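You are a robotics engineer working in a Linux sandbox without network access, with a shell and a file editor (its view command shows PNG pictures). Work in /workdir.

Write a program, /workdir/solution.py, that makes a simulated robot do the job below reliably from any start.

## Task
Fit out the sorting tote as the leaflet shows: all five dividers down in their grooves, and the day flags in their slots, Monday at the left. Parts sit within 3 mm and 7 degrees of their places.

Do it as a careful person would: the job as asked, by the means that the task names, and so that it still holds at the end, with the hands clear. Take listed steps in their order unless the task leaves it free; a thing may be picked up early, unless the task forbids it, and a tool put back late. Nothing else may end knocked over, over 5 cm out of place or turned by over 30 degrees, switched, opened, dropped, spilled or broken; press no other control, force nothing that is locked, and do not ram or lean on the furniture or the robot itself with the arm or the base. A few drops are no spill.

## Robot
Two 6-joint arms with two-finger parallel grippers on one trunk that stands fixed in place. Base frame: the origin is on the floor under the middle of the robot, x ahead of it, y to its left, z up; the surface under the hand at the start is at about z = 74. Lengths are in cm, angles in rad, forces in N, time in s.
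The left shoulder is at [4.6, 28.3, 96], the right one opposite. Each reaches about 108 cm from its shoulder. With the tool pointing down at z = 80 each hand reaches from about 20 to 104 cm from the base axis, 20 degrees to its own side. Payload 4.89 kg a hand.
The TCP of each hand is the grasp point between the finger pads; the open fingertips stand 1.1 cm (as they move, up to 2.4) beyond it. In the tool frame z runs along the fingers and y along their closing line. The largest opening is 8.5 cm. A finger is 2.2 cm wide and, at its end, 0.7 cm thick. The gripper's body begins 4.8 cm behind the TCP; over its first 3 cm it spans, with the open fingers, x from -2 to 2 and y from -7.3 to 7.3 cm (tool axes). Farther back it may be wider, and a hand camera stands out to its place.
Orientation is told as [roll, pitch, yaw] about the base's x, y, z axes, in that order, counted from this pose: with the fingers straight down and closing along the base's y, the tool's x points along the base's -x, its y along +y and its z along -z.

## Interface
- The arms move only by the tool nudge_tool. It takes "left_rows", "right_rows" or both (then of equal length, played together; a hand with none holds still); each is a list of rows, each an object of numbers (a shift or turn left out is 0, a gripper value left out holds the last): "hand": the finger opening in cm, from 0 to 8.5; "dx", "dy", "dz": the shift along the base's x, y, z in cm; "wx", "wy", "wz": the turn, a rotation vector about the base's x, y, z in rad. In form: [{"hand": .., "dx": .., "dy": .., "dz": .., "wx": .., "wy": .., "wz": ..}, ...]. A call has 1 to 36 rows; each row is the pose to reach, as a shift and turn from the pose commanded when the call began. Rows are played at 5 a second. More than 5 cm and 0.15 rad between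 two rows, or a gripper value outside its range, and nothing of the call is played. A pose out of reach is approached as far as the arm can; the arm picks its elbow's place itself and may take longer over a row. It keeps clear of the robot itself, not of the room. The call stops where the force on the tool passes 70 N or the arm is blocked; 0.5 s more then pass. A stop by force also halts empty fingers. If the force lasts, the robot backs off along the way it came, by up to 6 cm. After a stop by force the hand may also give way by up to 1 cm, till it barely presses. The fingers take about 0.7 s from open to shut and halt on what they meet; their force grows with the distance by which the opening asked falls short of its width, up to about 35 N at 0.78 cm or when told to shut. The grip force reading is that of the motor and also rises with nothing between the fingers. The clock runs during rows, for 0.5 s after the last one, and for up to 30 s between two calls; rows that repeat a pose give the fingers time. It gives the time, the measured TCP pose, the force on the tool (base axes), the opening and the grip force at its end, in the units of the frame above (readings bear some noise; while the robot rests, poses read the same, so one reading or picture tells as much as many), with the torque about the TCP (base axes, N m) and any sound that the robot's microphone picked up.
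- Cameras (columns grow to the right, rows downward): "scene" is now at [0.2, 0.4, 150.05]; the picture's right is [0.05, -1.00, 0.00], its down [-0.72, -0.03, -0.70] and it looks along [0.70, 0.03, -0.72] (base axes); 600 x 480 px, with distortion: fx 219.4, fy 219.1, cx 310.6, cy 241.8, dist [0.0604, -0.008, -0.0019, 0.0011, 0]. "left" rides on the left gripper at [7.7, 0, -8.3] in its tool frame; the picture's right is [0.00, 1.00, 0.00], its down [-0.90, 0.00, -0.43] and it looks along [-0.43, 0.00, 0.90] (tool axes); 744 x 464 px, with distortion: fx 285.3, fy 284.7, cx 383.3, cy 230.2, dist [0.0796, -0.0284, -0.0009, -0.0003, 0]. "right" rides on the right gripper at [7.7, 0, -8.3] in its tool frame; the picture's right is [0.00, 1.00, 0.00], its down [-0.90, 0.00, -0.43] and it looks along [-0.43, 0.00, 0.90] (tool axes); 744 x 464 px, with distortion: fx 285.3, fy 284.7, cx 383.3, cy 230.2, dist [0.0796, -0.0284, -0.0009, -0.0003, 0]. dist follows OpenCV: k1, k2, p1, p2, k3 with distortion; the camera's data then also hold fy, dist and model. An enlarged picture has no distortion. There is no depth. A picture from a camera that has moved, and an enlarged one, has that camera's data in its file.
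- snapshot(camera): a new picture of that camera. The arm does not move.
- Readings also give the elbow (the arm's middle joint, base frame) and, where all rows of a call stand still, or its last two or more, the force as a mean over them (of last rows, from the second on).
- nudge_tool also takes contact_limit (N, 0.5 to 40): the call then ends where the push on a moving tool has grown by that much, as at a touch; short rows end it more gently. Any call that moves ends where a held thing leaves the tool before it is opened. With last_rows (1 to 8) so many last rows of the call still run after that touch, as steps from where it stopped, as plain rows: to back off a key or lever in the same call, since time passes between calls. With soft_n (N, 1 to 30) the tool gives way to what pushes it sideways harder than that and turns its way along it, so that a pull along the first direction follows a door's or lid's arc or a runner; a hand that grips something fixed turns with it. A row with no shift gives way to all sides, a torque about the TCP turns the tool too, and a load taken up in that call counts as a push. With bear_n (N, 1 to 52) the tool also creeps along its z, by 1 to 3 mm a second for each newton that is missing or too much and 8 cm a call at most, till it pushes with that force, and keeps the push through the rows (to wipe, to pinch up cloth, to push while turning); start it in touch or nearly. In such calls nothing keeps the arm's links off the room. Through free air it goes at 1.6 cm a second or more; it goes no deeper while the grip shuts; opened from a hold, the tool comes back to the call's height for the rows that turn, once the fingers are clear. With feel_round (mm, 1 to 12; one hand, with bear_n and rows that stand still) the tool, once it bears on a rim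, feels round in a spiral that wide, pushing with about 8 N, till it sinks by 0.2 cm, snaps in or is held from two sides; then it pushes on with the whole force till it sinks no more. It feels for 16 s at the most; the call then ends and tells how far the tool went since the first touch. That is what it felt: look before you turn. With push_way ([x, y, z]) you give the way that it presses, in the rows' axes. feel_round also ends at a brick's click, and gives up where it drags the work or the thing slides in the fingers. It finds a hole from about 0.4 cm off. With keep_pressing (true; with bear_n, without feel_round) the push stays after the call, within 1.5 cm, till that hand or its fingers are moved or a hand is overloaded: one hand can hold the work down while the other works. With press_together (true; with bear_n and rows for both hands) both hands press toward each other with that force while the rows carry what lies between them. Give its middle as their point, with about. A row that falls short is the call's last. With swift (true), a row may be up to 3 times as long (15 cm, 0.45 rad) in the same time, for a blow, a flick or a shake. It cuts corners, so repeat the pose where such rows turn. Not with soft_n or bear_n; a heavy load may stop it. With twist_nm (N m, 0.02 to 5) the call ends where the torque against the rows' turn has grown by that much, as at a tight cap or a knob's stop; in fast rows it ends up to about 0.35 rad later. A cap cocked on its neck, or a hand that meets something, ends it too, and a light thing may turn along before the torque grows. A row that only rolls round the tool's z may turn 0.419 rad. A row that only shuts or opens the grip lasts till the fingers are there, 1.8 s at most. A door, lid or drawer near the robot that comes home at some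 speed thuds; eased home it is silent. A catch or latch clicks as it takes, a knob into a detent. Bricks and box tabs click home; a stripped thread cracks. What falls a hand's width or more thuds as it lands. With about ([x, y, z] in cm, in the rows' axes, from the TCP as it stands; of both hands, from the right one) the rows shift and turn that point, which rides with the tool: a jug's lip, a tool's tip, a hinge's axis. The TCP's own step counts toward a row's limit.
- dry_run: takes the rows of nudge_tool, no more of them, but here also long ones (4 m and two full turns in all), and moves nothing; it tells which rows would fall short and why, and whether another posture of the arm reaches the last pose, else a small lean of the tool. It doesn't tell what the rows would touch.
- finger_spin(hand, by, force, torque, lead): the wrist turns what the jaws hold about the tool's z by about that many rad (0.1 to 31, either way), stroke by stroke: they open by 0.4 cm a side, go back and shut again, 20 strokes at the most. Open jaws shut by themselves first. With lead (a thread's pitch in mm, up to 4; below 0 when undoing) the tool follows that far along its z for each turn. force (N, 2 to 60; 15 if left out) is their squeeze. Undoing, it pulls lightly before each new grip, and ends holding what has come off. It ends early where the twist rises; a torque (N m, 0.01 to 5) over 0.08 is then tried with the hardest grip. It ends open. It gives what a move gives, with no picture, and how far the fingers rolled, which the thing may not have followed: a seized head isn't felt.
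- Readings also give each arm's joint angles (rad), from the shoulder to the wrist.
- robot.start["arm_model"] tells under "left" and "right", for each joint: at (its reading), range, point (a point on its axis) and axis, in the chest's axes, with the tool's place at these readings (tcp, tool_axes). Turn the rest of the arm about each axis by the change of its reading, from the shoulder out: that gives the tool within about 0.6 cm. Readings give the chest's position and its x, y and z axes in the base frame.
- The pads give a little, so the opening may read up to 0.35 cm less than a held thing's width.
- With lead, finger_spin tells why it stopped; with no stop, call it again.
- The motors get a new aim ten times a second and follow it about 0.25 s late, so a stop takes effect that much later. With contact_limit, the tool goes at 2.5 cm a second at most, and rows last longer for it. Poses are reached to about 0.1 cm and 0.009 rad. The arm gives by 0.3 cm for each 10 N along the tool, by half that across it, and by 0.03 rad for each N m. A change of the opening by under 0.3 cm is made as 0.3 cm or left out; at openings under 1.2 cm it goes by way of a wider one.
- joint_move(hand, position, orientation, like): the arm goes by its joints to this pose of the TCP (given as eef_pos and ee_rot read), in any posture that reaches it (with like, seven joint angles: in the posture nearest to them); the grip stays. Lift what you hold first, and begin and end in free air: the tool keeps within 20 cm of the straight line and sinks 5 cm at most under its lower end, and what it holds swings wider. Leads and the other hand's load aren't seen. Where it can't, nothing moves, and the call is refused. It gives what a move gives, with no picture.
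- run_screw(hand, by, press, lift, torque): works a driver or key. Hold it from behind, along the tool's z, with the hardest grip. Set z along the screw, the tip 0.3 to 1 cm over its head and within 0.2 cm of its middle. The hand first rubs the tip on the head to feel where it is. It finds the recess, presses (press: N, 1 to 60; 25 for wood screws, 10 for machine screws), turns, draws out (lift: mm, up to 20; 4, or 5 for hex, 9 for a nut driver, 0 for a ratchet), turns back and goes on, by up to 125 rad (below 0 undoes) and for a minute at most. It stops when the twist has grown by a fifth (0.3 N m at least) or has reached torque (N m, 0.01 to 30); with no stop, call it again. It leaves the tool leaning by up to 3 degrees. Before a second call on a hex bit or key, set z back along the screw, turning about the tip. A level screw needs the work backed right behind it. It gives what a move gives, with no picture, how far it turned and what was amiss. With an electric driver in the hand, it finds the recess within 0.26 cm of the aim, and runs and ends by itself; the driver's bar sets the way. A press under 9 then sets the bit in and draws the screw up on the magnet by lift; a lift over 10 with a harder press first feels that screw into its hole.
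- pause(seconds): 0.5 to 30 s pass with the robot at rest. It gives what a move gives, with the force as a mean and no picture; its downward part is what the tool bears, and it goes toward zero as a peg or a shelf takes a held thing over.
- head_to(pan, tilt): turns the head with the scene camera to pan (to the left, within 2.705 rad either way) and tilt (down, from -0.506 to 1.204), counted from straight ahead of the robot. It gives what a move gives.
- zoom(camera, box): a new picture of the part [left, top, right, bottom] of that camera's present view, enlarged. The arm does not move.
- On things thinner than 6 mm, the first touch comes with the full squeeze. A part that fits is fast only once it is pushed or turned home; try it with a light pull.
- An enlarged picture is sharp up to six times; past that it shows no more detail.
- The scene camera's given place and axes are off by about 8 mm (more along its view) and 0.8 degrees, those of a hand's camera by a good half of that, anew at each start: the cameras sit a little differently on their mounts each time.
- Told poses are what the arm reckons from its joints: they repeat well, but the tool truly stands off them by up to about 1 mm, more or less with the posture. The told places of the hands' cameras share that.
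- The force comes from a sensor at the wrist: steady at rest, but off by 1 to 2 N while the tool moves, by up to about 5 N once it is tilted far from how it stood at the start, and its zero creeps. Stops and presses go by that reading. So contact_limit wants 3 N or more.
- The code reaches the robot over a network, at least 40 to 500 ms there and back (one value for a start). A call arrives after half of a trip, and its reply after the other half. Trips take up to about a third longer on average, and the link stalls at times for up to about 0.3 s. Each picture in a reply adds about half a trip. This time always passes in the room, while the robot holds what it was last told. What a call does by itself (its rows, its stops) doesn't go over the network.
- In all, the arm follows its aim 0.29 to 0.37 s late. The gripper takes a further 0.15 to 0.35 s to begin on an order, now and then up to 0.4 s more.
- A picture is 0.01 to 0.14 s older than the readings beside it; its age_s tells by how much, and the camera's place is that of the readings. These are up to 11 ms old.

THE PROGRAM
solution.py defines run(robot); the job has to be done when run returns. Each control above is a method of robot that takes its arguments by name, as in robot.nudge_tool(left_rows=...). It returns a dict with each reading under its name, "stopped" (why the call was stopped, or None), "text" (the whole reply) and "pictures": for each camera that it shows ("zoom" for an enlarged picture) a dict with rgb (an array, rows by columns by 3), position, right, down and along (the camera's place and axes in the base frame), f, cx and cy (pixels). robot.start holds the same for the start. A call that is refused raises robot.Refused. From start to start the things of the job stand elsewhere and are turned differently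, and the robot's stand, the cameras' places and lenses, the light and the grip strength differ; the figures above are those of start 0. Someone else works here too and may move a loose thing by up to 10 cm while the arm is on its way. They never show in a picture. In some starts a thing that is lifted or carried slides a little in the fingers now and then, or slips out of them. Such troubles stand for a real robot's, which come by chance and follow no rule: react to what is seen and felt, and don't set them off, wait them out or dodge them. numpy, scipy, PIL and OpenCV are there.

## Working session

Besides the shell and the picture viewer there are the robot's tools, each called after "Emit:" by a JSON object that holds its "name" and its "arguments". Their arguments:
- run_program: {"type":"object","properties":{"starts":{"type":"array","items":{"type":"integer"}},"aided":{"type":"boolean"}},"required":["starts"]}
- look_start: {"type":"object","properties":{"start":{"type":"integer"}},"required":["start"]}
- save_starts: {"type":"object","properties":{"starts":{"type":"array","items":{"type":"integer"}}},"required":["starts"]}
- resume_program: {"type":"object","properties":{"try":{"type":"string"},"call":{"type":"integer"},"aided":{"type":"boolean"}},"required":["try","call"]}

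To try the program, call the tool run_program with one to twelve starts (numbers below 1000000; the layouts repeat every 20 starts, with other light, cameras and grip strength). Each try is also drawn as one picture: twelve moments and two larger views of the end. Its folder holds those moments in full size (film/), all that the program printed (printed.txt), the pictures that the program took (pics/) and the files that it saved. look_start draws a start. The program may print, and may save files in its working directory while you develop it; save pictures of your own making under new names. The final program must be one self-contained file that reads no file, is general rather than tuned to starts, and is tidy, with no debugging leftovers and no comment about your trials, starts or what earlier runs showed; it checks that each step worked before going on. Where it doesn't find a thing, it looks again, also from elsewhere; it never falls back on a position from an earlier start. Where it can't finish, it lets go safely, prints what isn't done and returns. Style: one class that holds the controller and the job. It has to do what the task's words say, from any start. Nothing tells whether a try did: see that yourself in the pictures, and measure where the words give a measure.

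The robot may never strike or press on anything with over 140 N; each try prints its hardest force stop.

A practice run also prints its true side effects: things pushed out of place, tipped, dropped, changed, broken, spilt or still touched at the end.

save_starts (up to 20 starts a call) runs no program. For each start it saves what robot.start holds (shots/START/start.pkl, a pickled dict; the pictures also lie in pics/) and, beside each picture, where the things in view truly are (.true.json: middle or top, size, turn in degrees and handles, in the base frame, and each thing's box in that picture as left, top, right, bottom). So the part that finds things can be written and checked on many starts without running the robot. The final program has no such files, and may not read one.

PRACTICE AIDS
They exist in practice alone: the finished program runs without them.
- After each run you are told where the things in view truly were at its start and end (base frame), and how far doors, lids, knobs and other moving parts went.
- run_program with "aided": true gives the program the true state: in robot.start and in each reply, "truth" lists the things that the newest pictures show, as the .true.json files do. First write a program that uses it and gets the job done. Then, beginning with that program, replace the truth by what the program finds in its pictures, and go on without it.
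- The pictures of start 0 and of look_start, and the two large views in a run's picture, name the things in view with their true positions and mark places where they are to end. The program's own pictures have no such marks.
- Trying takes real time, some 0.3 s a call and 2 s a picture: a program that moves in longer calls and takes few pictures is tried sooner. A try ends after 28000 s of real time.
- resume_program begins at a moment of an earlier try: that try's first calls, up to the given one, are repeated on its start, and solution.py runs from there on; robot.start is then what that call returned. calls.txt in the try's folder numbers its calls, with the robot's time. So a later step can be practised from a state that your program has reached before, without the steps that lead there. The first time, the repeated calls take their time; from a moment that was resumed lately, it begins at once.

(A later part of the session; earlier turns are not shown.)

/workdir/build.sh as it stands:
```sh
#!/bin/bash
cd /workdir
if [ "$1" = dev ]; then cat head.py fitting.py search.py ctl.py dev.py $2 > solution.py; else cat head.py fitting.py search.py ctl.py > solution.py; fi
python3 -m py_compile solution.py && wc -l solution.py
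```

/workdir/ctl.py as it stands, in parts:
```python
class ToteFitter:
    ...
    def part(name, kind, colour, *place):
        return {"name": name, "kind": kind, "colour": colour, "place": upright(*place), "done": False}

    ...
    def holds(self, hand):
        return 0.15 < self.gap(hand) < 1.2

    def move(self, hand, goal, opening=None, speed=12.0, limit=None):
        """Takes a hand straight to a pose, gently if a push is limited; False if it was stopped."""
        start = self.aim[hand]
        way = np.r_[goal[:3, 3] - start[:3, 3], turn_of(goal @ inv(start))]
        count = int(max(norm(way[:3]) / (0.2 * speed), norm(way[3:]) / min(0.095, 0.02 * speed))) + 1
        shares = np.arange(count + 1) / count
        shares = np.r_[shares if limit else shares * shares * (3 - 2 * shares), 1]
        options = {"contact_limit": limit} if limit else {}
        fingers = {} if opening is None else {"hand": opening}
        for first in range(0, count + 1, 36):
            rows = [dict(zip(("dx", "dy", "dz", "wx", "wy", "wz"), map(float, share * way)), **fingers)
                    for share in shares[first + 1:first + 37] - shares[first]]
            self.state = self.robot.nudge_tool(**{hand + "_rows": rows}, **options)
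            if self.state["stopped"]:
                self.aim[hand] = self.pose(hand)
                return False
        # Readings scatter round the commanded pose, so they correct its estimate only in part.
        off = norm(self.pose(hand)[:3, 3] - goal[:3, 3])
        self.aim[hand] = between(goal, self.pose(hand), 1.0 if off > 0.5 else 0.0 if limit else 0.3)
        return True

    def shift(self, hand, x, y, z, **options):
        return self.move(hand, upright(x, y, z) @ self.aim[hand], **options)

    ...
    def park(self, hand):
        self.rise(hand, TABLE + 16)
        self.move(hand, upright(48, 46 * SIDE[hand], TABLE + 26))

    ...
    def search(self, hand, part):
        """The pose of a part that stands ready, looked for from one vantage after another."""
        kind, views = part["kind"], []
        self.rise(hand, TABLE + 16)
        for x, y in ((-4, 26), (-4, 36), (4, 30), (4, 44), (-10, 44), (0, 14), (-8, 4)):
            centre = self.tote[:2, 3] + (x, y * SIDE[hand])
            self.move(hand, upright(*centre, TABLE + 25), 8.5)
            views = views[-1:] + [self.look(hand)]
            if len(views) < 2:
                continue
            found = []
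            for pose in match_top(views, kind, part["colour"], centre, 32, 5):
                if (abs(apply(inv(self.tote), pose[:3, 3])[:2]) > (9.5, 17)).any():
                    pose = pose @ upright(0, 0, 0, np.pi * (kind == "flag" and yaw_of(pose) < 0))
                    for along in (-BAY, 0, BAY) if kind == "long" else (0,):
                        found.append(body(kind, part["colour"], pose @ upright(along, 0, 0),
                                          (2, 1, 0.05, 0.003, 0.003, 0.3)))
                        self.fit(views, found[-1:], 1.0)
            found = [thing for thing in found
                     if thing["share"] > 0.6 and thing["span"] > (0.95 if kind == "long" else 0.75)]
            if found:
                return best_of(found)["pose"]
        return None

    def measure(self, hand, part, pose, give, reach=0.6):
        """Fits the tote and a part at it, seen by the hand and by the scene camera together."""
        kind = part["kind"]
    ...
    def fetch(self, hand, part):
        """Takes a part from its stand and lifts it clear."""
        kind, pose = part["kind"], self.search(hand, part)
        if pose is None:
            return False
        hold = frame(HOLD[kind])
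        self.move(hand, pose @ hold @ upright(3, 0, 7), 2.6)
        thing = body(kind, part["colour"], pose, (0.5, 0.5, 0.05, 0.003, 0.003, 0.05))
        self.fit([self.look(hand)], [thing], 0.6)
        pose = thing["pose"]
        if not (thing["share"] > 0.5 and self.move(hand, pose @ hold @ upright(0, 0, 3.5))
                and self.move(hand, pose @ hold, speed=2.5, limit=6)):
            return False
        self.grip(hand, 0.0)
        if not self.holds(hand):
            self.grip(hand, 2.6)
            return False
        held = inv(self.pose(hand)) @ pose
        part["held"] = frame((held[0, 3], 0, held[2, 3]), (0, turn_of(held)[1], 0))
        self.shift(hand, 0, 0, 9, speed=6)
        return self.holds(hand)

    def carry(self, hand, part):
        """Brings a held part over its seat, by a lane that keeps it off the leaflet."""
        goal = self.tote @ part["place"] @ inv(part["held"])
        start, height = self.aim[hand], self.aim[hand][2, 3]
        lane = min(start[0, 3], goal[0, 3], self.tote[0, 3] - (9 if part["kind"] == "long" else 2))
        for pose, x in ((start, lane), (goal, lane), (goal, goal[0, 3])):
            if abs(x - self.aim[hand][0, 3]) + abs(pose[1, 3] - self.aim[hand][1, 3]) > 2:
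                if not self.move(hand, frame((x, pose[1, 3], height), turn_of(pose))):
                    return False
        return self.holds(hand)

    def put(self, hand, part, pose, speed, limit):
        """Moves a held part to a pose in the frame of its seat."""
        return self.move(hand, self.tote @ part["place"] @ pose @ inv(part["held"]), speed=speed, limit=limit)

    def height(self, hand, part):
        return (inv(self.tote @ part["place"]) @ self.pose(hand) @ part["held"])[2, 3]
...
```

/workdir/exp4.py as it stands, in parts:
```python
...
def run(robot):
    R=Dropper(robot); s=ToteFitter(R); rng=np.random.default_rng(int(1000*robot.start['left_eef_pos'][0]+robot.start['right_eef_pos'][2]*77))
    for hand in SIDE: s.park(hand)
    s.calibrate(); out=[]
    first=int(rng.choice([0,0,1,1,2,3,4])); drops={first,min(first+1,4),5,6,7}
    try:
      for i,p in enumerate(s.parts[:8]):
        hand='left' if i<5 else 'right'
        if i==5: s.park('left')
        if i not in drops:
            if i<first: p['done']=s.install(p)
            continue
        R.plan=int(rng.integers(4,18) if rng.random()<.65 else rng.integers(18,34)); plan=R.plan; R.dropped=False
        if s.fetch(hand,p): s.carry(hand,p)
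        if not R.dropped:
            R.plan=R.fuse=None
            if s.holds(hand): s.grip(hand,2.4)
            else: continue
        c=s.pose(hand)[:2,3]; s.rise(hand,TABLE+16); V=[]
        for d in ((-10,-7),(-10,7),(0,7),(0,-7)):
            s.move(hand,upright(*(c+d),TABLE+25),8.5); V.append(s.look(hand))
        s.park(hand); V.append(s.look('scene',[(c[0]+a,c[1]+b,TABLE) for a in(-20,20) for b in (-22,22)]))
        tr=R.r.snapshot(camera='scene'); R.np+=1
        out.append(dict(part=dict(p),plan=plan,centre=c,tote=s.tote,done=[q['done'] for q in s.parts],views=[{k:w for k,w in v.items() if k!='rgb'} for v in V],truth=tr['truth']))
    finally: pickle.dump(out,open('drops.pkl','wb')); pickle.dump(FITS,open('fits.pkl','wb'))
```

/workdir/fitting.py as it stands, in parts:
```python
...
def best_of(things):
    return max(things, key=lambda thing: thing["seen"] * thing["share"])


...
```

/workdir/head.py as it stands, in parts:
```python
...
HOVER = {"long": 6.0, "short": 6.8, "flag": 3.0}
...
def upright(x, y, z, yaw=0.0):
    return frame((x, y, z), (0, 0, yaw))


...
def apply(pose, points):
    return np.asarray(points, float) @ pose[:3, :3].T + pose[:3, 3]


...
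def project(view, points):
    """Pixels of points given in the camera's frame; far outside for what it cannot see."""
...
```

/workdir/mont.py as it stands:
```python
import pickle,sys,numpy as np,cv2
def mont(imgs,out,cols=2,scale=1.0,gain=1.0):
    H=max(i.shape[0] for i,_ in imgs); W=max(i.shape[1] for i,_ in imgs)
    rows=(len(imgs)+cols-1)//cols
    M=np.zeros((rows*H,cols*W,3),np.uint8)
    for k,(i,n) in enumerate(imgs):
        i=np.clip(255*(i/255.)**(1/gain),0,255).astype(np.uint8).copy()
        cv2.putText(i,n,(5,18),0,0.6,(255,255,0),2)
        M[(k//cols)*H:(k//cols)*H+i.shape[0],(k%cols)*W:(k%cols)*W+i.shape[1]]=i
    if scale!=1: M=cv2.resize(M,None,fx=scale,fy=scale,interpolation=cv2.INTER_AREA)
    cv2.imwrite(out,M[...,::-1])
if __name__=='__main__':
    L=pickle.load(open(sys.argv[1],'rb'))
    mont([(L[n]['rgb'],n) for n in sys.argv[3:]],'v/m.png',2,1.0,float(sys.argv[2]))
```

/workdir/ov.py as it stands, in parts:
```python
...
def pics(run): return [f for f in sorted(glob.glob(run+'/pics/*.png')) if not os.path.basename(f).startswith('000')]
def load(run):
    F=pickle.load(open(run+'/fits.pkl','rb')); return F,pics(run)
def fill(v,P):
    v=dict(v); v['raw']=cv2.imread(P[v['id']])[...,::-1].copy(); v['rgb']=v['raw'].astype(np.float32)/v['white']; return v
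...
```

View /workdir/v/m.jpg

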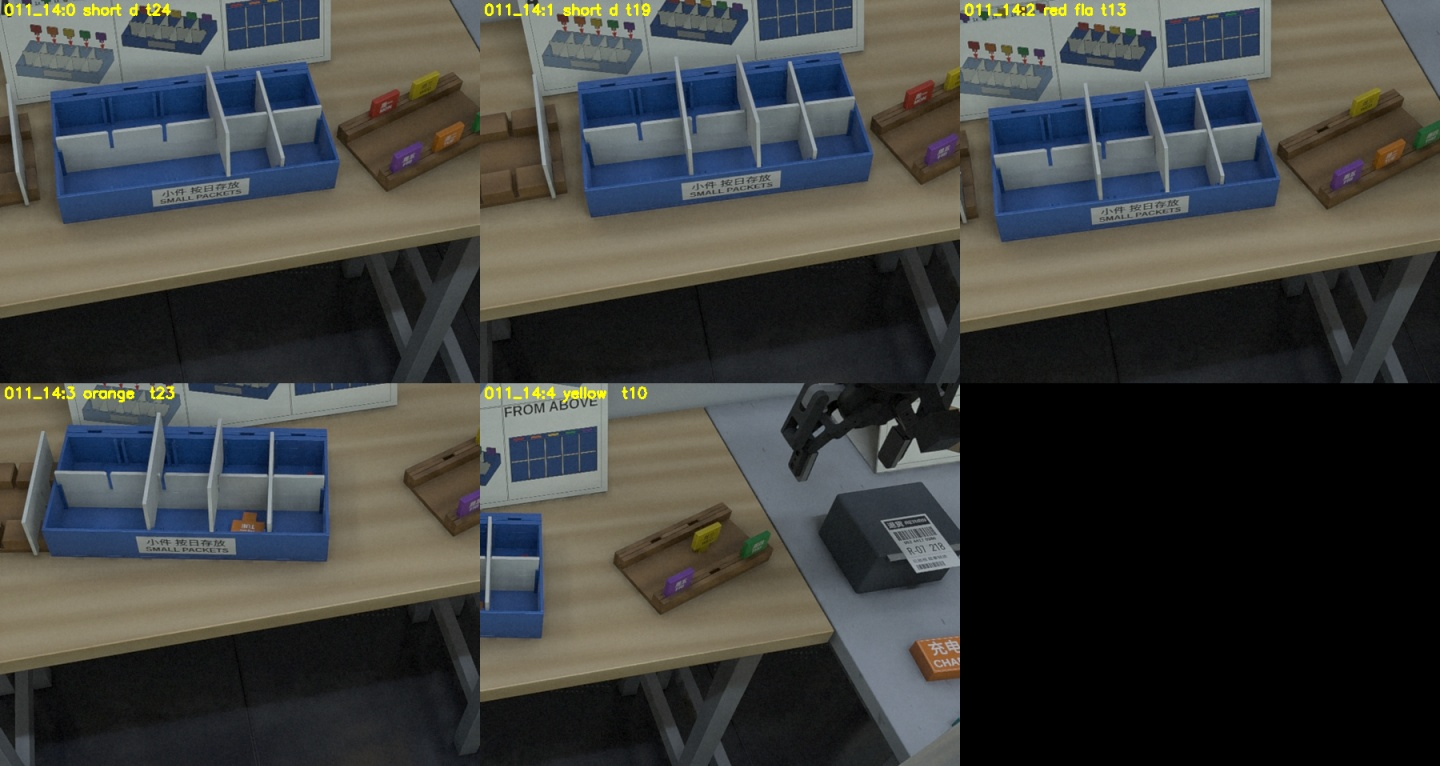

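```bash
cd /workdir && python3 - <<'EOF'
s=open('ctl.py').read()
a=s.index('    def carry('); b=s.index('    def put(')
s=s[:a]+'''    def carry(self, hand, part):
        """Lifts a held part and brings it over its seat, along its own line of the tote."""
        kind, start = part["kind"], self.aim[hand] @ part["held"]
        over = self.tote @ part["place"] @ upright(0, 0, HOVER[kind] + 1.5)
        aside = np.clip((inv(self.tote) @ start)[1, 3], -16, 16)
        entry = self.tote @ upright(0, aside - part["place"][1, 3], 0) @ inv(self.tote) @ over
        if kind == "long":
            entry = upright(-8, 0, 1) @ over
        lifted = upright(0, 0, max(entry[2, 3] - start[2, 3], 0)) @ start
        lane = upright(min(entry[0, 3] - start[0, 3], 0), 0, 0) @ lifted
        for pose, speed in ((lifted, 6), (lane, 8), (entry, 8), (over, 8)):
            if not self.put(hand, part, inv(self.tote @ part["place"]) @ pose, speed):
                return False
        return self.holds(hand)

'''+s[b:]
s=s.replace('def put(self, hand, part, pose, speed, limit):','def put(self, hand, part, pose, speed, limit=None):')
s=s.replace('''        self.shift(hand, 0, 0, 9, speed=6)
        return self.holds(hand)
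''','''        return True
''')
s=s.replace('''            if found:
                return best_of(found)["pose"]''','''            if found:
                best = best_of(found)
                if kind == "short":
                    found = [thing for thing in found if thing["share"] > 0.85 * best["share"]]
                    best = min(found, key=lambda thing: thing["pose"][1, 3])
                return best["pose"]''')
open('ctl.py','w').write(s)
s=open('exp4.py').read()
s=s.replace("first=int(rng.choice([0,0,1,1,2,3,4])); drops={first,min(first+1,4),5,6,7}","first=int(rng.choice([0,0,0,1,1,2,3,4])); drops={first,min(first+1,4),min(first+2,4),5,6,7,8}")
s=s.replace("for i,p in enumerate(s.parts[:8]):","for i,p in [(i,s.parts[i]) for i in (5,6,7,8,0,1,2,3,4)]:")
s=s.replace("if i==5: s.park('left')","")
s=s.replace("int(rng.integers(4,18) if rng.random()<.65 else rng.integers(18,34))","int(rng.integers(3,20) if rng.random()<.7 else rng.integers(20,32))")
open('exp4.py','w').write(s)
EOF
grep -n "def search" -A32 ctl.py | tail -14; ./build.sh dev exp4.py
```

```text
174-                     if thing["share"] > 0.6 and thing["span"] > (0.95 if kind == "long" else 0.75)]
175-            if found:
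176-                best = best_of(found)
177-                if kind == "short":
178-                    found = [thing for thing in found if thing["share"] > 0.85 * best["share"]]
179-                    best = min(found, key=lambda thing: thing["pose"][1, 3])
180-                return best["pose"]
181-        return None
182-
183-    def measure(self, hand, part, pose, give, reach=0.6):
184-        """Fits the tote and a part at it, seen by the hand and by the scene camera together."""
185-        kind = part["kind"]
186-        views = [self.look(hand), self.look("scene", np.r_[corners(kind, pose), corners("tote", self.tote)])]
187-        if self.holds(hand):
775 solution.py
```

Emit:
{"name": "run_program", "arguments": {"starts": [1,3,6,7,8,9,11,12,13,16,18,19], "aided": true}}

```text
start 1: the program ran to its end; ended at 506 s after 269 calls; force stops 0; side effects: none; picture: runs/012_start1/film.png
truly, at the start (base frame, cm): sorting tote middle [64.9, 5.1, 76.5], turned -95.0 degrees; long divider middle [77.6, 44.0, 77.8], turned 1.0 degrees; short divider middle [77.7, 40.0, 77.8], turned 1.0 degrees; short divider middle [77.7, 36.0, 77.8], turned 1.0 degrees; short divider middle [77.8, 32.0, 77.8], turned 1.0 degrees; short divider middle [77.8, 28.0, 77.8], turned 1.0 degrees; red day flag middle [61.8, -19.9, 77.0], turned -91.0 degrees; orange day flag middle [53.8, -22.8, 77.0], turned -91.0 degrees; yellow day flag middle [61.7, -26.1, 77.0], turned -91.0 degrees; green day flag middle [53.6, -29.0, 77.0], turned -91.0 degrees; purple day flag middle [53.9, -16.6, 77.0], turned -91.0 degrees; flag stand middle [57.8, -22.9, 75.1], turned -91.0 degrees; divider stand middle [77.7, 36.0, 75.2], turned -89.0 degrees; return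 label middle [55.9, -49.5, 81.5], turned -90.0 degrees; label feeder middle [59.9, -49.5, 77.7], turned -90.0 degrees; leaflet middle [85.0, 3.4, 88.2], turned -91.0 degrees
truly, at the end (base frame, cm): sorting tote middle [64.3, 5.3, 76.5], turned -96.0 degrees; long divider middle [63.5, 5.3, 77.4], turned -96.0 degrees; short divider middle [62.8, 39.7, 77.0], turned 1.0 degrees; short divider middle [63.8, 8.4, 77.4], turned -6.0 degrees; short divider middle [62.6, -3.9, 77.4], turned -6.0 degrees; short divider middle [63.1, 2.2, 77.4], turned -6.0 degrees; red day flag middle [61.8, -19.8, 77.0], turned -92.0 degrees; orange day flag middle [65.9, -17.1, 74.4], turned -99.0 degrees; yellow day flag middle [70.1, -9.2, 81.1], turned -95.0 degrees; green day flag middle [56.5, -41.3, 75.9], turned -114.0 degrees; purple day flag middle [53.9, -16.6, 77.0], turned -91.0 degrees; return label middle [55.9, -49.5, 81.5], turned -90.0 degrees; label feeder middle [59.9, -49.5, 77.7], turned -90.0 degrees; charger box middle [43.3, -49.5, 75.0], turned -94.0 degrees; folded orange t-shirt middle [43.4, 62.7, 77.0], turned -89.0 degrees; earphone box middle [33.3, -49.5, 74.9], turned -87.0 degrees
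truly, parts that move: brown mailer left inner wall turns from 90 (shut) to 0 (open) degrees: 0 at the start, 0 to 0 on the way, 0 at the end

start 3: the program ran to its end; ended at 389 s after 231 calls; force stops 0; side effects: none; picture: runs/012_start3/film.png
truly, at the start (base frame, cm): sorting tote middle [64.8, -1.2, 76.5], turned -89.0 degrees; long divider middle [70.4, 37.4, 77.8], turned -2.0 degrees; short divider middle [70.2, 33.4, 77.8], turned -2.0 degrees; short divider middle [70.1, 29.4, 77.8], turned -2.0 degrees; short divider middle [69.9, 25.4, 77.8], turned -2.0 degrees; short divider middle [69.8, 21.4, 77.8], turned -2.0 degrees; red day flag middle [65.3, -25.5, 77.0], turned -59.0 degrees; orange day flag middle [60.0, -32.3, 77.0], turned -59.0 degrees; yellow day flag middle [68.5, -30.8, 77.0], turned -59.0 degrees; green day flag middle [63.2, -37.6, 77.0], turned -59.0 degrees; purple day flag middle [56.8, -27.0, 77.0], turned -59.0 degrees; flag stand middle [63.5, -30.2, 75.1], turned -59.0 degrees; return label middle [55.9, -54.5, 81.5], turned -90.0 degrees; label feeder middle [59.9, -54.5, 77.7], turned -90.0 degrees; leaflet middle [85.7, -9.9, 88.2], turned -89.0 degrees; charger box middle [43.3, -54.5, 75.0], turned -94.0 degrees
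truly, at the end (base frame, cm): sorting tote middle [64.8, -1.0, 76.5], turned -89.0 degrees; long divider middle [64.0, -1.0, 77.4], turned -89.0 degrees; short divider middle [63.8, 17.6, 75.5], turned 1.0 degrees; short divider middle [61.5, 30.0, 77.6], turned -2.0 degrees; short divider middle [69.9, 25.6, 77.8], turned -2.0 degrees; short divider middle [60.4, 23.7, 77.5], turned -1.0 degrees; red day flag middle [70.1, -20.7, 74.4], turned 127.0 degrees; orange day flag middle [60.0, -32.3, 77.0], turned -59.0 degrees; yellow day flag middle [72.2, -15.1, 81.1], turned -89.0 degrees; green day flag middle [63.2, -37.6, 77.0], turned -59.0 degrees; purple day flag middle [56.8, -27.0, 77.0], turned -59.0 degrees; return label middle [55.9, -54.5, 81.5], turned -90.0 degrees; folded orange t-shirt middle [43.4, 57.7, 77.0], turned -89.0 degrees; label feeder middle [59.9, -54.5, 77.7], turned -90.0 degrees; charger box middle [43.3, -54.5, 75.0], turned -94.0 degrees; folded orange t-shirt middle [43.9, 58.2, 75.0], turned -91.0 degrees

start 6: the program ran to its end; ended at 471 s after 246 calls; force stops 0; side effects: none; picture: runs/012_start6/film.png
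truly, at the start (base frame, cm): sorting tote middle [68.3, -11.3, 76.5], turned -98.0 degrees; long divider middle [73.1, 27.4, 77.8], turned 0.0 degrees; short divider middle [73.1, 23.4, 77.8], turned 0.0 degrees; short divider middle [73.1, 19.4, 77.8], turned 0.0 degrees; short divider middle [73.1, 15.4, 77.8], turned 0.0 degrees; short divider middle [73.0, 11.4, 77.8], turned 0.0 degrees; red day flag middle [75.5, -35.6, 77.0], turned -71.0 degrees; orange day flag middle [69.0, -41.2, 77.0], turned -71.0 degrees; yellow day flag middle [77.6, -41.5, 77.0], turned -71.0 degrees; green day flag middle [71.1, -47.1, 77.0], turned -71.0 degrees; purple day flag middle [67.0, -35.4, 77.0], turned -71.0 degrees; divider stand middle [73.1, 19.4, 75.2], turned -90.0 degrees; return label middle [60.9, -64.5, 81.5], turned -90.0 degrees; flag stand middle [72.8, -39.9, 75.1], turned -71.0 degrees; label feeder middle [64.9, -64.5, 77.7], turned -90.0 degrees; charger box middle [48.3, -64.5, 75.0], turned -94.0 degrees
truly, at the end (base frame, cm): sorting tote middle [68.1, -11.1, 76.5], turned -99.0 degrees; long divider middle [67.3, -11.0, 77.4], turned -99.0 degrees; short divider middle [73.1, 23.4, 77.8], turned 0.0 degrees; short divider middle [70.5, 7.9, 75.6], turned -5.0 degrees; short divider middle [69.2, 1.0, 80.3], turned -11.0 degrees; short divider middle [66.8, -14.0, 77.4], turned -9.0 degrees; red day flag middle [75.0, -13.7, 81.1], turned -99.0 degrees; orange day flag middle [69.1, -41.2, 77.0], turned -71.0 degrees; yellow day flag middle [68.7, -30.8, 75.0], turned 3.0 degrees; green day flag middle [71.1, -47.1, 77.0], turned -69.0 degrees; purple day flag middle [67.0, -35.4, 77.0], turned -71.0 degrees; folded orange t-shirt middle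 [48.4, 47.7, 77.0], turned -89.0 degrees; folded orange t-shirt middle [48.9, 48.2, 75.0], turned -91.0 degrees; return label middle [60.9, -64.5, 81.5], turned -90.0 degrees; charger box middle [48.3, -64.5, 75.0], turned -94.0 degrees; earphone box middle [38.3, -64.5, 74.9], turned -87.0 degrees

start 7: the program ran to its end; ended at 600 s after 344 calls; force stops 0; side effects: none; picture: runs/012_start7/film.png
truly, at the start (base frame, cm): sorting tote middle [68.9, -4.6, 76.5], turned -104.0 degrees; long divider middle [75.2, 35.0, 77.8], turned 0.0 degrees; short divider middle [75.2, 31.0, 77.8], turned 0.0 degrees; short divider middle [75.2, 27.0, 77.8], turned 0.0 degrees; short divider middle [75.1, 23.0, 77.8], turned 0.0 degrees; short divider middle [75.1, 19.0, 77.8], turned 0.0 degrees; red day flag middle [79.5, -31.1, 77.0], turned -94.0 degrees; orange day flag middle [71.3, -33.6, 77.0], turned -94.0 degrees; yellow day flag middle [79.1, -37.3, 77.0], turned -94.0 degrees; green day flag middle [70.9, -39.8, 77.0], turned -94.0 degrees; purple day flag middle [71.7, -27.4, 77.0], turned -94.0 degrees; divider stand middle [75.2, 27.0, 75.2], turned -90.0 degrees; flag stand middle [75.3, -33.9, 75.1], turned -94.0 degrees; return label middle [60.9, -59.5, 81.5], turned -90.0 degrees; leaflet middle [90.7, -5.6, 88.2], turned -90.0 degrees; label feeder middle [64.9, -59.5, 77.7], turned -90.0 degrees
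truly, at the end (base frame, cm): sorting tote middle [68.0, -3.2, 76.5], turned -107.0 degrees; long divider middle [67.2, -2.9, 78.2], turned -107.0 degrees; short divider middle [75.2, 31.0, 77.8], turned 0.0 degrees; short divider middle [75.0, 27.0, 77.8], turned 0.0 degrees; short divider middle [71.8, 22.0, 79.4], turned -1.0 degrees; short divider middle [64.1, -13.0, 81.2], turned -17.0 degrees; red day flag middle [68.3, 8.4, 74.8], turned 127.0 degrees; orange day flag middle [64.1, -15.5, 74.8], turned -126.0 degrees; yellow day flag middle [79.1, -37.2, 77.0], turned -94.0 degrees; green day flag middle [70.9, -39.8, 77.0], turned -94.0 degrees; purple day flag middle [71.7, -27.5, 77.0], turned -94.0 degrees; folded orange t-shirt middle [48.4, 52.7, 77.0], turned -89.0 degrees; folded orange t-shirt middle [48.9, 53.2, 75.0], turned -91.0 degrees; return label middle [60.9, -59.5, 81.5], turned -90.0 degrees; charger box middle [48.3, -59.5, 75.0], turned -94.0 degrees; earphone box middle [38.3, -59.5, 74.9], turned -87.0 degrees

start 8: the program ran to its end; ended at 418 s after 230 calls; force stops 0; side effects: none; picture: runs/012_start8/film.png
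truly, at the start (base frame, cm): sorting tote middle [64.9, -6.6, 76.5], turned -92.0 degrees; long divider middle [68.3, 29.2, 77.8], turned -1.0 degrees; short divider middle [68.2, 25.2, 77.8], turned -1.0 degrees; short divider middle [68.1, 21.2, 77.8], turned -1.0 degrees; short divider middle [68.0, 17.2, 77.8], turned -1.0 degrees; short divider middle [67.9, 13.2, 77.8], turned -1.0 degrees; red day flag middle [64.7, -34.3, 77.0], turned -95.0 degrees; orange day flag middle [56.5, -36.8, 77.0], turned -95.0 degrees; yellow day flag middle [64.2, -40.5, 77.0], turned -95.0 degrees; green day flag middle [56.0, -42.9, 77.0], turned -95.0 degrees; purple day flag middle [57.0, -30.6, 77.0], turned -95.0 degrees; return label middle [55.9, -59.5, 81.5], turned -90.0 degrees; label feeder middle [59.9, -59.5, 77.7], turned -90.0 degrees; flag stand middle [60.5, -37.1, 75.1], turned -95.0 degrees; divider stand middle [68.1, 21.2, 75.2], turned -91.0 degrees; charger box middle [43.3, -59.5, 75.0], turned -94.0 degrees
truly, at the end (base frame, cm): sorting tote middle [64.9, -6.3, 76.5], turned -92.0 degrees; long divider middle [64.2, -6.3, 77.4], turned -92.0 degrees; short divider middle [64.4, 21.3, 77.8], turned -1.0 degrees; short divider middle [64.3, 10.6, 76.9], turned -2.0 degrees; short divider middle [68.0, 17.2, 77.8], turned -1.0 degrees; short divider middle [67.9, 13.2, 77.8], turned -1.0 degrees; red day flag middle [71.7, -17.0, 81.1], turned -92.0 degrees; orange day flag middle [60.2, -32.5, 75.2], turned -97.0 degrees; yellow day flag middle [64.2, -40.5, 77.0], turned -94.0 degrees; green day flag middle [71.6, -35.2, 75.9], turned -91.0 degrees; purple day flag middle [57.0, -30.6, 77.0], turned -95.0 degrees; return label middle [55.9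, -59.5, 81.5], turned -90.0 degrees; folded orange t-shirt middle [43.4, 52.7, 77.0], turned -89.0 degrees; folded orange t-shirt middle [43.9, 53.2, 75.0], turned -91.0 degrees; label feeder middle [59.9, -59.5, 77.7], turned -90.0 degrees; charger box middle [43.3, -59.5, 75.0], turned -94.0 degrees

start 9: the program ran to its end; ended at 451 s after 263 calls; force stops 0; side effects: none; picture: runs/012_start9/film.png
truly, at the start (base frame, cm): sorting tote middle [59.5, 5.1, 76.5], turned -81.0 degrees; long divider middle [67.8, 44.6, 77.8], turned -4.0 degrees; short divider middle [67.6, 40.6, 77.8], turned -4.0 degrees; short divider middle [67.3, 36.6, 77.8], turned -4.0 degrees; short divider middle [67.0, 32.6, 77.8], turned -4.0 degrees; short divider middle [66.8, 28.6, 77.8], turned -4.0 degrees; red day flag middle [61.2, -23.1, 77.0], turned -110.0 degrees; orange day flag middle [52.6, -23.3, 77.0], turned -110.0 degrees; yellow day flag middle [59.1, -29.0, 77.0], turned -110.0 degrees; green day flag middle [50.5, -29.2, 77.0], turned -110.0 degrees; purple day flag middle [54.7, -17.5, 77.0], turned -110.0 degrees; flag stand middle [56.3, -24.7, 75.1], turned -110.0 degrees; divider stand middle [67.3, 36.6, 75.2], turned -94.0 degrees; return label middle [50.9, -49.5, 81.5], turned -90.0 degrees; leaflet middle [81.7, 3.0, 88.2], turned -90.0 degrees; label feeder middle [54.9, -49.5, 77.7], turned -90.0 degrees
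truly, at the end (base frame, cm): sorting tote middle [59.1, 5.2, 76.5], turned -82.0 degrees; long divider middle [58.3, 5.1, 77.4], turned -82.0 degrees; short divider middle [56.9, 40.7, 78.4], turned -3.0 degrees; short divider middle [59.6, -4.1, 77.4], turned 8.0 degrees; short divider middle [58.7, 2.0, 77.4], turned 8.0 degrees; short divider middle [56.0, 33.7, 75.6], turned 15.0 degrees; red day flag middle [61.1, -23.1, 77.0], turned -110.0 degrees; orange day flag middle [59.7, -17.6, 76.9], turned -98.0 degrees; yellow day flag middle [68.4, -9.0, 81.1], turned -82.0 degrees; green day flag middle [50.5, -29.1, 77.0], turned -110.0 degrees; purple day flag middle [54.7, -17.5, 77.0], turned -110.0 degrees; return label middle [50.9, -49.5, 81.5], turned -90.0 degrees; label feeder middle [54.9, -49.5, 77.7], turned -90.0 degrees; charger box middle [38.3, -49.5, 75.0], turned -94.0 degrees; folded orange t-shirt middle [38.4, 62.7, 77.0], turned -89.0 degrees; folded orange t-shirt middle [38.9, 63.2, 75.0], turned -91.0 degrees
truly, parts that move: brown mailer left inner wall turns from 90 (shut) to 0 (open) degrees: 0 at the start, 0 to 0 on the way, 0 at the end

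start 11: the program ran to its end; ended at 331 s after 194 calls; force stops 0; side effects: none; picture: runs/012_start11/film.png
truly, at the start (base frame, cm): sorting tote middle [70.5, 4.0, 76.5], turned -81.0 degrees; long divider middle [75.8, 43.0, 77.8], turned -8.0 degrees; short divider middle [75.2, 39.0, 77.8], turned -8.0 degrees; short divider middle [74.7, 35.0, 77.8], turned -8.0 degrees; short divider middle [74.2, 31.1, 77.8], turned -8.0 degrees; short divider middle [73.6, 27.1, 77.8], turned -8.0 degrees; red day flag middle [72.4, -21.5, 77.0], turned -97.0 degrees; orange day flag middle [64.1, -23.5, 77.0], turned -97.0 degrees; yellow day flag middle [71.6, -27.7, 77.0], turned -97.0 degrees; green day flag middle [63.3, -29.7, 77.0], turned -97.0 degrees; purple day flag middle [64.9, -17.4, 77.0], turned -97.0 degrees; divider stand middle [74.7, 35.0, 75.2], turned -98.0 degrees; leaflet middle [91.7, 3.0, 88.2], turned -90.0 degrees; flag stand middle [68.0, -24.1, 75.1], turned -97.0 degrees; return label middle [60.9, -49.5, 81.5], turned -90.0 degrees
truly, at the end (base frame, cm): sorting tote middle [70.5, 4.0, 76.5], turned -81.0 degrees; long divider middle [75.7, 42.9, 77.8], turned -8.0 degrees; short divider middle [75.2, 39.0, 77.8], turned -8.0 degrees; short divider middle [74.7, 35.1, 77.8], turned -8.0 degrees; short divider middle [67.4, 22.6, 76.1], turned 4.0 degrees; short divider middle [73.6, 27.1, 77.8], turned -8.0 degrees; red day flag middle [72.4, -21.5, 77.0], turned -97.0 degrees; orange day flag middle [67.6, -24.7, 75.2], turned -98.0 degrees; yellow day flag middle [85.6, -36.3, 74.4], turned 109.0 degrees; green day flag middle [63.3, -29.7, 77.0], turned -97.0 degrees; purple day flag middle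 [64.9, -17.4, 77.0], turned -97.0 degrees; return label middle [60.9, -49.5, 81.5], turned -90.0 degrees; charger box middle [48.3, -49.5, 75.0], turned -94.0 degrees; earphone box middle [38.3, -49.5, 74.9], turned -87.0 degrees; folded orange t-shirt middle [48.4, 62.7, 77.0], turned -89.0 degrees; label feeder middle [64.9, -49.5, 77.7], turned -90.0 degrees
truly, parts that move: brown mailer left inner wall turns from 90 (shut) to 0 (open) degrees: 0 at the start, 0 to 0 on the way, 0 at the end

start 12: the program ran to its end; ended at 471 s after 245 calls; force stops 0; side effects: none; picture: runs/012_start12/film.png
truly, at the start (base frame, cm): sorting tote middle [57.9, 3.3, 76.5], turned -84.0 degrees; long divider middle [65.0, 43.7, 77.8], turned -4.0 degrees; short divider middle [64.7, 39.7, 77.8], turned -4.0 degrees; short divider middle [64.5, 35.8, 77.8], turned -4.0 degrees; short divider middle [64.2, 31.8, 77.8], turned -4.0 degrees; short divider middle [63.9, 27.8, 77.8], turned -4.0 degrees; red day flag middle [63.0, -22.8, 77.0], turned -89.0 degrees; orange day flag middle [55.0, -26.0, 77.0], turned -89.0 degrees; yellow day flag middle [63.1, -29.0, 77.0], turned -89.0 degrees; green day flag middle [55.2, -32.2, 77.0], turned -89.0 degrees; purple day flag middle [54.9, -19.8, 77.0], turned -89.0 degrees; divider stand middle [64.5, 35.8, 75.2], turned -94.0 degrees; return label middle [50.9, -49.5, 81.5], turned -90.0 degrees; label feeder middle [54.9, -49.5, 77.7], turned -90.0 degrees; flag stand middle [59.0, -26.0, 75.1], turned -89.0 degrees; leaflet middle [78.4, -6.6, 88.2], turned -92.0 degrees
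truly, at the end (base frame, cm): sorting tote middle [57.8, 3.3, 76.5], turned -84.0 degrees; long divider middle [64.9, 43.7, 77.8], turned -4.0 degrees; short divider middle [55.4, 22.4, 74.9], turned 5.0 degrees; short divider middle [56.0, 7.9, 76.9], turned 2.0 degrees; short divider middle [57.9, -6.0, 77.4], turned 6.0 degrees; short divider middle [56.2, 23.1, 74.6], turned 4.0 degrees; red day flag middle [67.5, -17.7, 74.4], turned -85.0 degrees; orange day flag middle [55.1, -26.0, 77.0], turned -88.0 degrees; yellow day flag middle [66.8, -15.6, 76.2], turned -81.0 degrees; green day flag middle [65.2, 0.9, 80.9], turned 39.0 degrees; purple day flag middle [54.9, -19.9, 77.0], turned -88.0 degrees; return label middle [50.9, -49.5, 81.5], turned -90.0 degrees; label feeder middle [54.9, -49.5, 77.7], turned -90.0 degrees; charger box middle [38.3, -49.5, 75.0], turned -94.0 degrees; folded orange t-shirt middle [38.3, 62.7, 77.0], turned -89.0 degrees; divider stand middle [64.5, 35.8, 75.2], turned -94.0 degrees
truly, parts that move: brown mailer left inner wall turns from 90 (shut) to 0 (open) degrees: 0 at the start, 0 to 0 on the way, 0 at the end

start 13: the program ran to its end; ended at 330 s after 204 calls; force stops 0; side effects: sorter long on the floor; picture: runs/012_start13/film.png
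truly, at the start (base frame, cm): sorting tote middle [62.1, -2.0, 76.5], turned -90.0 degrees; long divider middle [70.9, 35.5, 77.8], turned -16.0 degrees; short divider middle [69.8, 31.7, 77.8], turned -16.0 degrees; short divider middle [68.7, 27.8, 77.8], turned -16.0 degrees; short divider middle [67.6, 24.0, 77.8], turned -16.0 degrees; short divider middle [66.5, 20.1, 77.8], turned -16.0 degrees; red day flag middle [68.7, -29.4, 77.0], turned -114.0 degrees; orange day flag middle [60.1, -29.0, 77.0], turned -114.0 degrees; yellow day flag middle [66.2, -35.1, 77.0], turned -114.0 degrees; green day flag middle [57.6, -34.7, 77.0], turned -114.0 degrees; purple day flag middle [62.6, -23.4, 77.0], turned -114.0 degrees; divider stand middle [68.7, 27.8, 75.2], turned -106.0 degrees; return label middle [55.9, -54.5, 81.5], turned -90.0 degrees; label feeder middle [59.9, -54.5, 77.7], turned -90.0 degrees; leaflet middle [83.3, -5.8, 88.2], turned -88.0 degrees; flag stand middle [63.8, -30.6, 75.1], turned -114.0 degrees
truly, at the end (base frame, cm): sorting tote middle [62.1, -2.0, 76.5], turned -90.0 degrees; short divider middle [69.8, 31.7, 77.8], turned -16.0 degrees; short divider middle [68.7, 27.8, 77.8], turned -16.0 degrees; short divider middle [60.1, -5.8, 77.1], turned 4.0 degrees; short divider middle [62.6, 17.3, 75.7], turned -5.0 degrees; red day flag middle [67.7, -20.4, 74.8], turned -105.0 degrees; orange day flag middle [75.9, -19.9, 75.8], turned 114.0 degrees; yellow day flag middle [74.6, 12.6, 75.8], turned 73.0 degrees; green day flag middle [67.1, -19.9, 75.6], turned -130.0 degrees; purple day flag middle [62.6, -23.4, 77.0], turned -114.0 degrees; return label middle [55.9, -54.5, 81.5], turned -90.0 degrees; folded orange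 t-shirt middle [43.4, 57.7, 77.0], turned -89.0 degrees; label feeder middle [59.9, -54.5, 77.7], turned -90.0 degrees; charger box middle [43.3, -54.5, 75.0], turned -94.0 degrees; folded orange t-shirt middle [43.9, 58.2, 75.0], turned -91.0 degrees; earphone box middle [33.3, -54.5, 74.9], turned -87.0 degrees

start 16: the program ran to its end; ended at 442 s after 217 calls; force stops 0; side effects: none; picture: runs/012_start16/film.png
truly, at the start (base frame, cm): sorting tote middle [63.7, 1.7, 76.5], turned -100.0 degrees; long divider middle [72.2, 38.8, 77.8], turned 9.0 degrees; short divider middle [72.9, 34.9, 77.8], turned 9.0 degrees; short divider middle [73.5, 30.9, 77.8], turned 9.0 degrees; short divider middle [74.1, 27.0, 77.8], turned 9.0 degrees; short divider middle [74.7, 23.0, 77.8], turned 9.0 degrees; red day flag middle [71.5, -24.0, 77.0], turned -70.0 degrees; orange day flag middle [65.0, -29.6, 77.0], turned -70.0 degrees; yellow day flag middle [73.6, -29.8, 77.0], turned -70.0 degrees; green day flag middle [67.1, -35.4, 77.0], turned -70.0 degrees; purple day flag middle [62.9, -23.7, 77.0], turned -70.0 degrees; flag stand middle [68.8, -28.2, 75.1], turned -70.0 degrees; divider stand middle [73.5, 30.9, 75.2], turned -81.0 degrees; return label middle [55.9, -54.5, 81.5], turned -90.0 degrees; label feeder middle [59.9, -54.5, 77.7], turned -90.0 degrees; leaflet middle [86.1, -5.2, 88.2], turned -90.0 degrees
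truly, at the end (base frame, cm): sorting tote middle [63.3, 1.7, 76.5], turned -100.0 degrees; long divider middle [61.9, 42.9, 74.2], turned 5.0 degrees; short divider middle [72.9, 34.9, 77.8], turned 9.0 degrees; short divider middle [73.1, 30.9, 77.8], turned 9.0 degrees; short divider middle [60.9, -7.3, 77.4], turned -10.0 degrees; short divider middle [63.0, 4.9, 77.4], turned -10.0 degrees; red day flag middle [67.1, -23.5, 75.2], turned -163.0 degrees; orange day flag middle [65.0, -29.6, 77.0], turned -71.0 degrees; yellow day flag middle [73.5, -29.8, 77.0], turned -70.0 degrees; green day flag middle [65.4, -18.3, 74.8], turned -132.0 degrees; purple day flag middle [62.9, -23.7, 77.0], turned -70.0 degrees; divider stand middle [73.5, 30.9, 75.2], turned -81.0 degrees; return label middle [55.9, -54.5, 81.5], turned -90.0 degrees; label feeder middle [59.9, -54.5, 77.7], turned -90.0 degrees; charger box middle [43.3, -54.5, 75.0], turned -94.0 degrees; earphone box middle [33.3, -54.5, 74.9], turned -87.0 degrees

start 18: the program ran to its end; ended at 440 s after 261 calls; force stops 0; side effects: none; picture: runs/012_start18/film.png
truly, at the start (base frame, cm): sorting tote middle [65.3, -4.2, 76.5], turned -95.0 degrees; long divider middle [69.3, 34.0, 77.8], turned 0.0 degrees; short divider middle [69.3, 30.0, 77.8], turned 0.0 degrees; short divider middle [69.3, 26.0, 77.8], turned 0.0 degrees; short divider middle [69.3, 22.0, 77.8], turned 0.0 degrees; short divider middle [69.3, 18.0, 77.8], turned 0.0 degrees; red day flag middle [69.0, -29.3, 77.0], turned -95.0 degrees; orange day flag middle [60.8, -31.7, 77.0], turned -95.0 degrees; yellow day flag middle [68.5, -35.4, 77.0], turned -95.0 degrees; green day flag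 middle [60.3, -37.8, 77.0], turned -95.0 degrees; purple day flag middle [61.3, -25.5, 77.0], turned -95.0 degrees; divider stand middle [69.3, 26.0, 75.2], turned -90.0 degrees; flag stand middle [64.8, -32.0, 75.1], turned -95.0 degrees; return label middle [55.9, -59.5, 81.5], turned -90.0 degrees; label feeder middle [59.9, -59.5, 77.7], turned -90.0 degrees; leaflet middle [86.3, -9.3, 88.2], turned -89.0 degrees
truly, at the end (base frame, cm): sorting tote middle [65.0, -4.0, 76.5], turned -96.0 degrees; long divider middle [64.2, -4.0, 77.4], turned -96.0 degrees; short divider middle [65.9, 15.0, 75.8], turned -1.0 degrees; short divider middle [58.9, 19.9, 75.7], turned 22.0 degrees; short divider middle [63.7, -9.2, 80.5], turned -5.0 degrees; short divider middle [63.4, -13.2, 77.4], turned -6.0 degrees; red day flag middle [76.2, -24.2, 74.4], turned 17.0 degrees; orange day flag middle [60.8, -31.6, 77.0], turned -95.0 degrees; yellow day flag middle [68.5, -35.4, 77.0], turned -95.0 degrees; green day flag middle [75.4, -28.9, 74.7], turned 172.0 degrees; purple day flag middle [61.3, -25.5, 77.0], turned -95.0 degrees; return label middle [55.9, -59.5, 81.5], turned -90.0 degrees; folded orange t-shirt middle [43.4, 52.7, 77.0], turned -89.0 degrees; folded orange t-shirt middle [43.9, 53.2, 75.0], turned -91.0 degrees; label feeder middle [59.9, -59.5, 77.7], turned -90.0 degrees; charger box middle [43.3, -59.5, 75.0], turned -94.0 degrees

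start 19: the program ran to its end; ended at 437 s after 223 calls; force stops 0; side effects: none; picture: runs/012_start19/film.png
truly, at the start (base frame, cm): sorting tote middle [67.2, 9.8, 76.5], turned -89.0 degrees; long divider middle [70.5, 46.4, 77.8], turned -9.0 degrees; short divider middle [69.9, 42.5, 77.8], turned -9.0 degrees; short divider middle [69.3, 38.5, 77.8], turned -9.0 degrees; short divider middle [68.7, 34.6, 77.8], turned -9.0 degrees; short divider middle [68.0, 30.6, 77.8], turned -9.0 degrees; red day flag middle [66.7, -17.3, 77.0], turned -96.0 degrees; orange day flag middle [58.4, -19.5, 77.0], turned -96.0 degrees; yellow day flag middle [66.0, -23.5, 77.0], turned -96.0 degrees; green day flag middle [57.7, -25.7, 77.0], turned -96.0 degrees; purple day flag middle [59.1, -13.4, 77.0], turned -96.0 degrees; divider stand middle [69.3, 38.5, 75.2], turned -99.0 degrees; leaflet middle [86.7, 8.0, 88.2], turned -90.0 degrees; flag stand middle [62.4, -20.0, 75.1], turned -96.0 degrees; return label middle [55.9, -44.5, 81.5], turned -90.0 degrees; label feeder middle [59.9, -44.5, 77.7], turned -90.0 degrees
truly, at the end (base frame, cm): sorting tote middle [67.2, 10.0, 76.5], turned -90.0 degrees; long divider middle [66.4, 10.0, 77.4], turned -90.0 degrees; short divider middle [65.8, 42.5, 79.4], turned -9.0 degrees; short divider middle [69.3, 38.8, 77.8], turned -9.0 degrees; short divider middle [66.6, 37.0, 78.2], turned -9.0 degrees; short divider middle [65.7, 27.5, 76.9], turned -4.0 degrees; red day flag middle [66.7, -17.4, 77.0], turned -96.0 degrees; orange day flag middle [58.4, -19.6, 77.0], turned -96.0 degrees; yellow day flag middle [69.2, -18.1, 75.9], turned -78.0 degrees; green day flag middle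 [57.8, -25.7, 77.0], turned -96.0 degrees; purple day flag middle [59.1, -13.4, 77.0], turned -96.0 degrees; return label middle [55.9, -44.5, 81.5], turned -90.0 degrees; label feeder middle [59.9, -44.5, 77.7], turned -90.0 degrees; charger box middle [43.3, -44.5, 75.0], turned -94.0 degrees; brown mailer left inner wall middle [42.3, -57.5, 74.1], turned to 0.0 degrees (shut 90.0, open 0.0); earphone box middle [33.3, -44.5, 74.9], turned -87.0 degrees
truly, parts that move: brown mailer left inner wall turns from 90 (shut) to 0 (open) degrees: 0 at the start, 0 to 0 on the way, 0 at the end
```

```bash
cd /workdir && cat > dv.py <<'EOF'
from ov import *
def cases(pat):
    for run in sorted(glob.glob(pat)):
        if not os.path.exists(run+'/drops.pkl'): continue
        P=pics(run)
        for k,d in enumerate(pickle.load(open(run+'/drops.pkl','rb'))): d['id']=f"{run.split('start')[1]}:{k}"; d['P']=P; d['run']=run; yield d
if __name__=='__main__':
  ims=[]
  for d in cases('runs/012*'):
    if (d['part']['kind']=='flag')!=(sys.argv[1]=='flag'): continue
    v=fill(d['views'][-1],d['P']); im=v['raw']
    if sys.argv[1]=='flag':
        t=[t for t in d['truth'] if t['name'].startswith(d['part']['colour']+' day')]
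        c=project(v,apply(inv(v['pose']),t[0]['centre'] if t else [*d['centre'],75])); c=np.clip(c,(100,80),(500,400)).astype(int)
        im=im[c[1]-80:c[1]+80,c[0]-100:c[0]+100]
    else: im=cv2.resize(im[60:420,60:540],None,fx=.55,fy=.55,interpolation=cv2.INTER_AREA)
    ims.append((im,f"{d['id']} {d['part']['name'][:2]} t{d['plan']}"))
  mont(ims,'v/m.jpg',8 if sys.argv[1]=='flag' else 6,1,1.3)
EOF
python3 dv.py flag; cp v/m.jpg v/m2.jpg; python3 dv.py div
```

```text
(no output)
```

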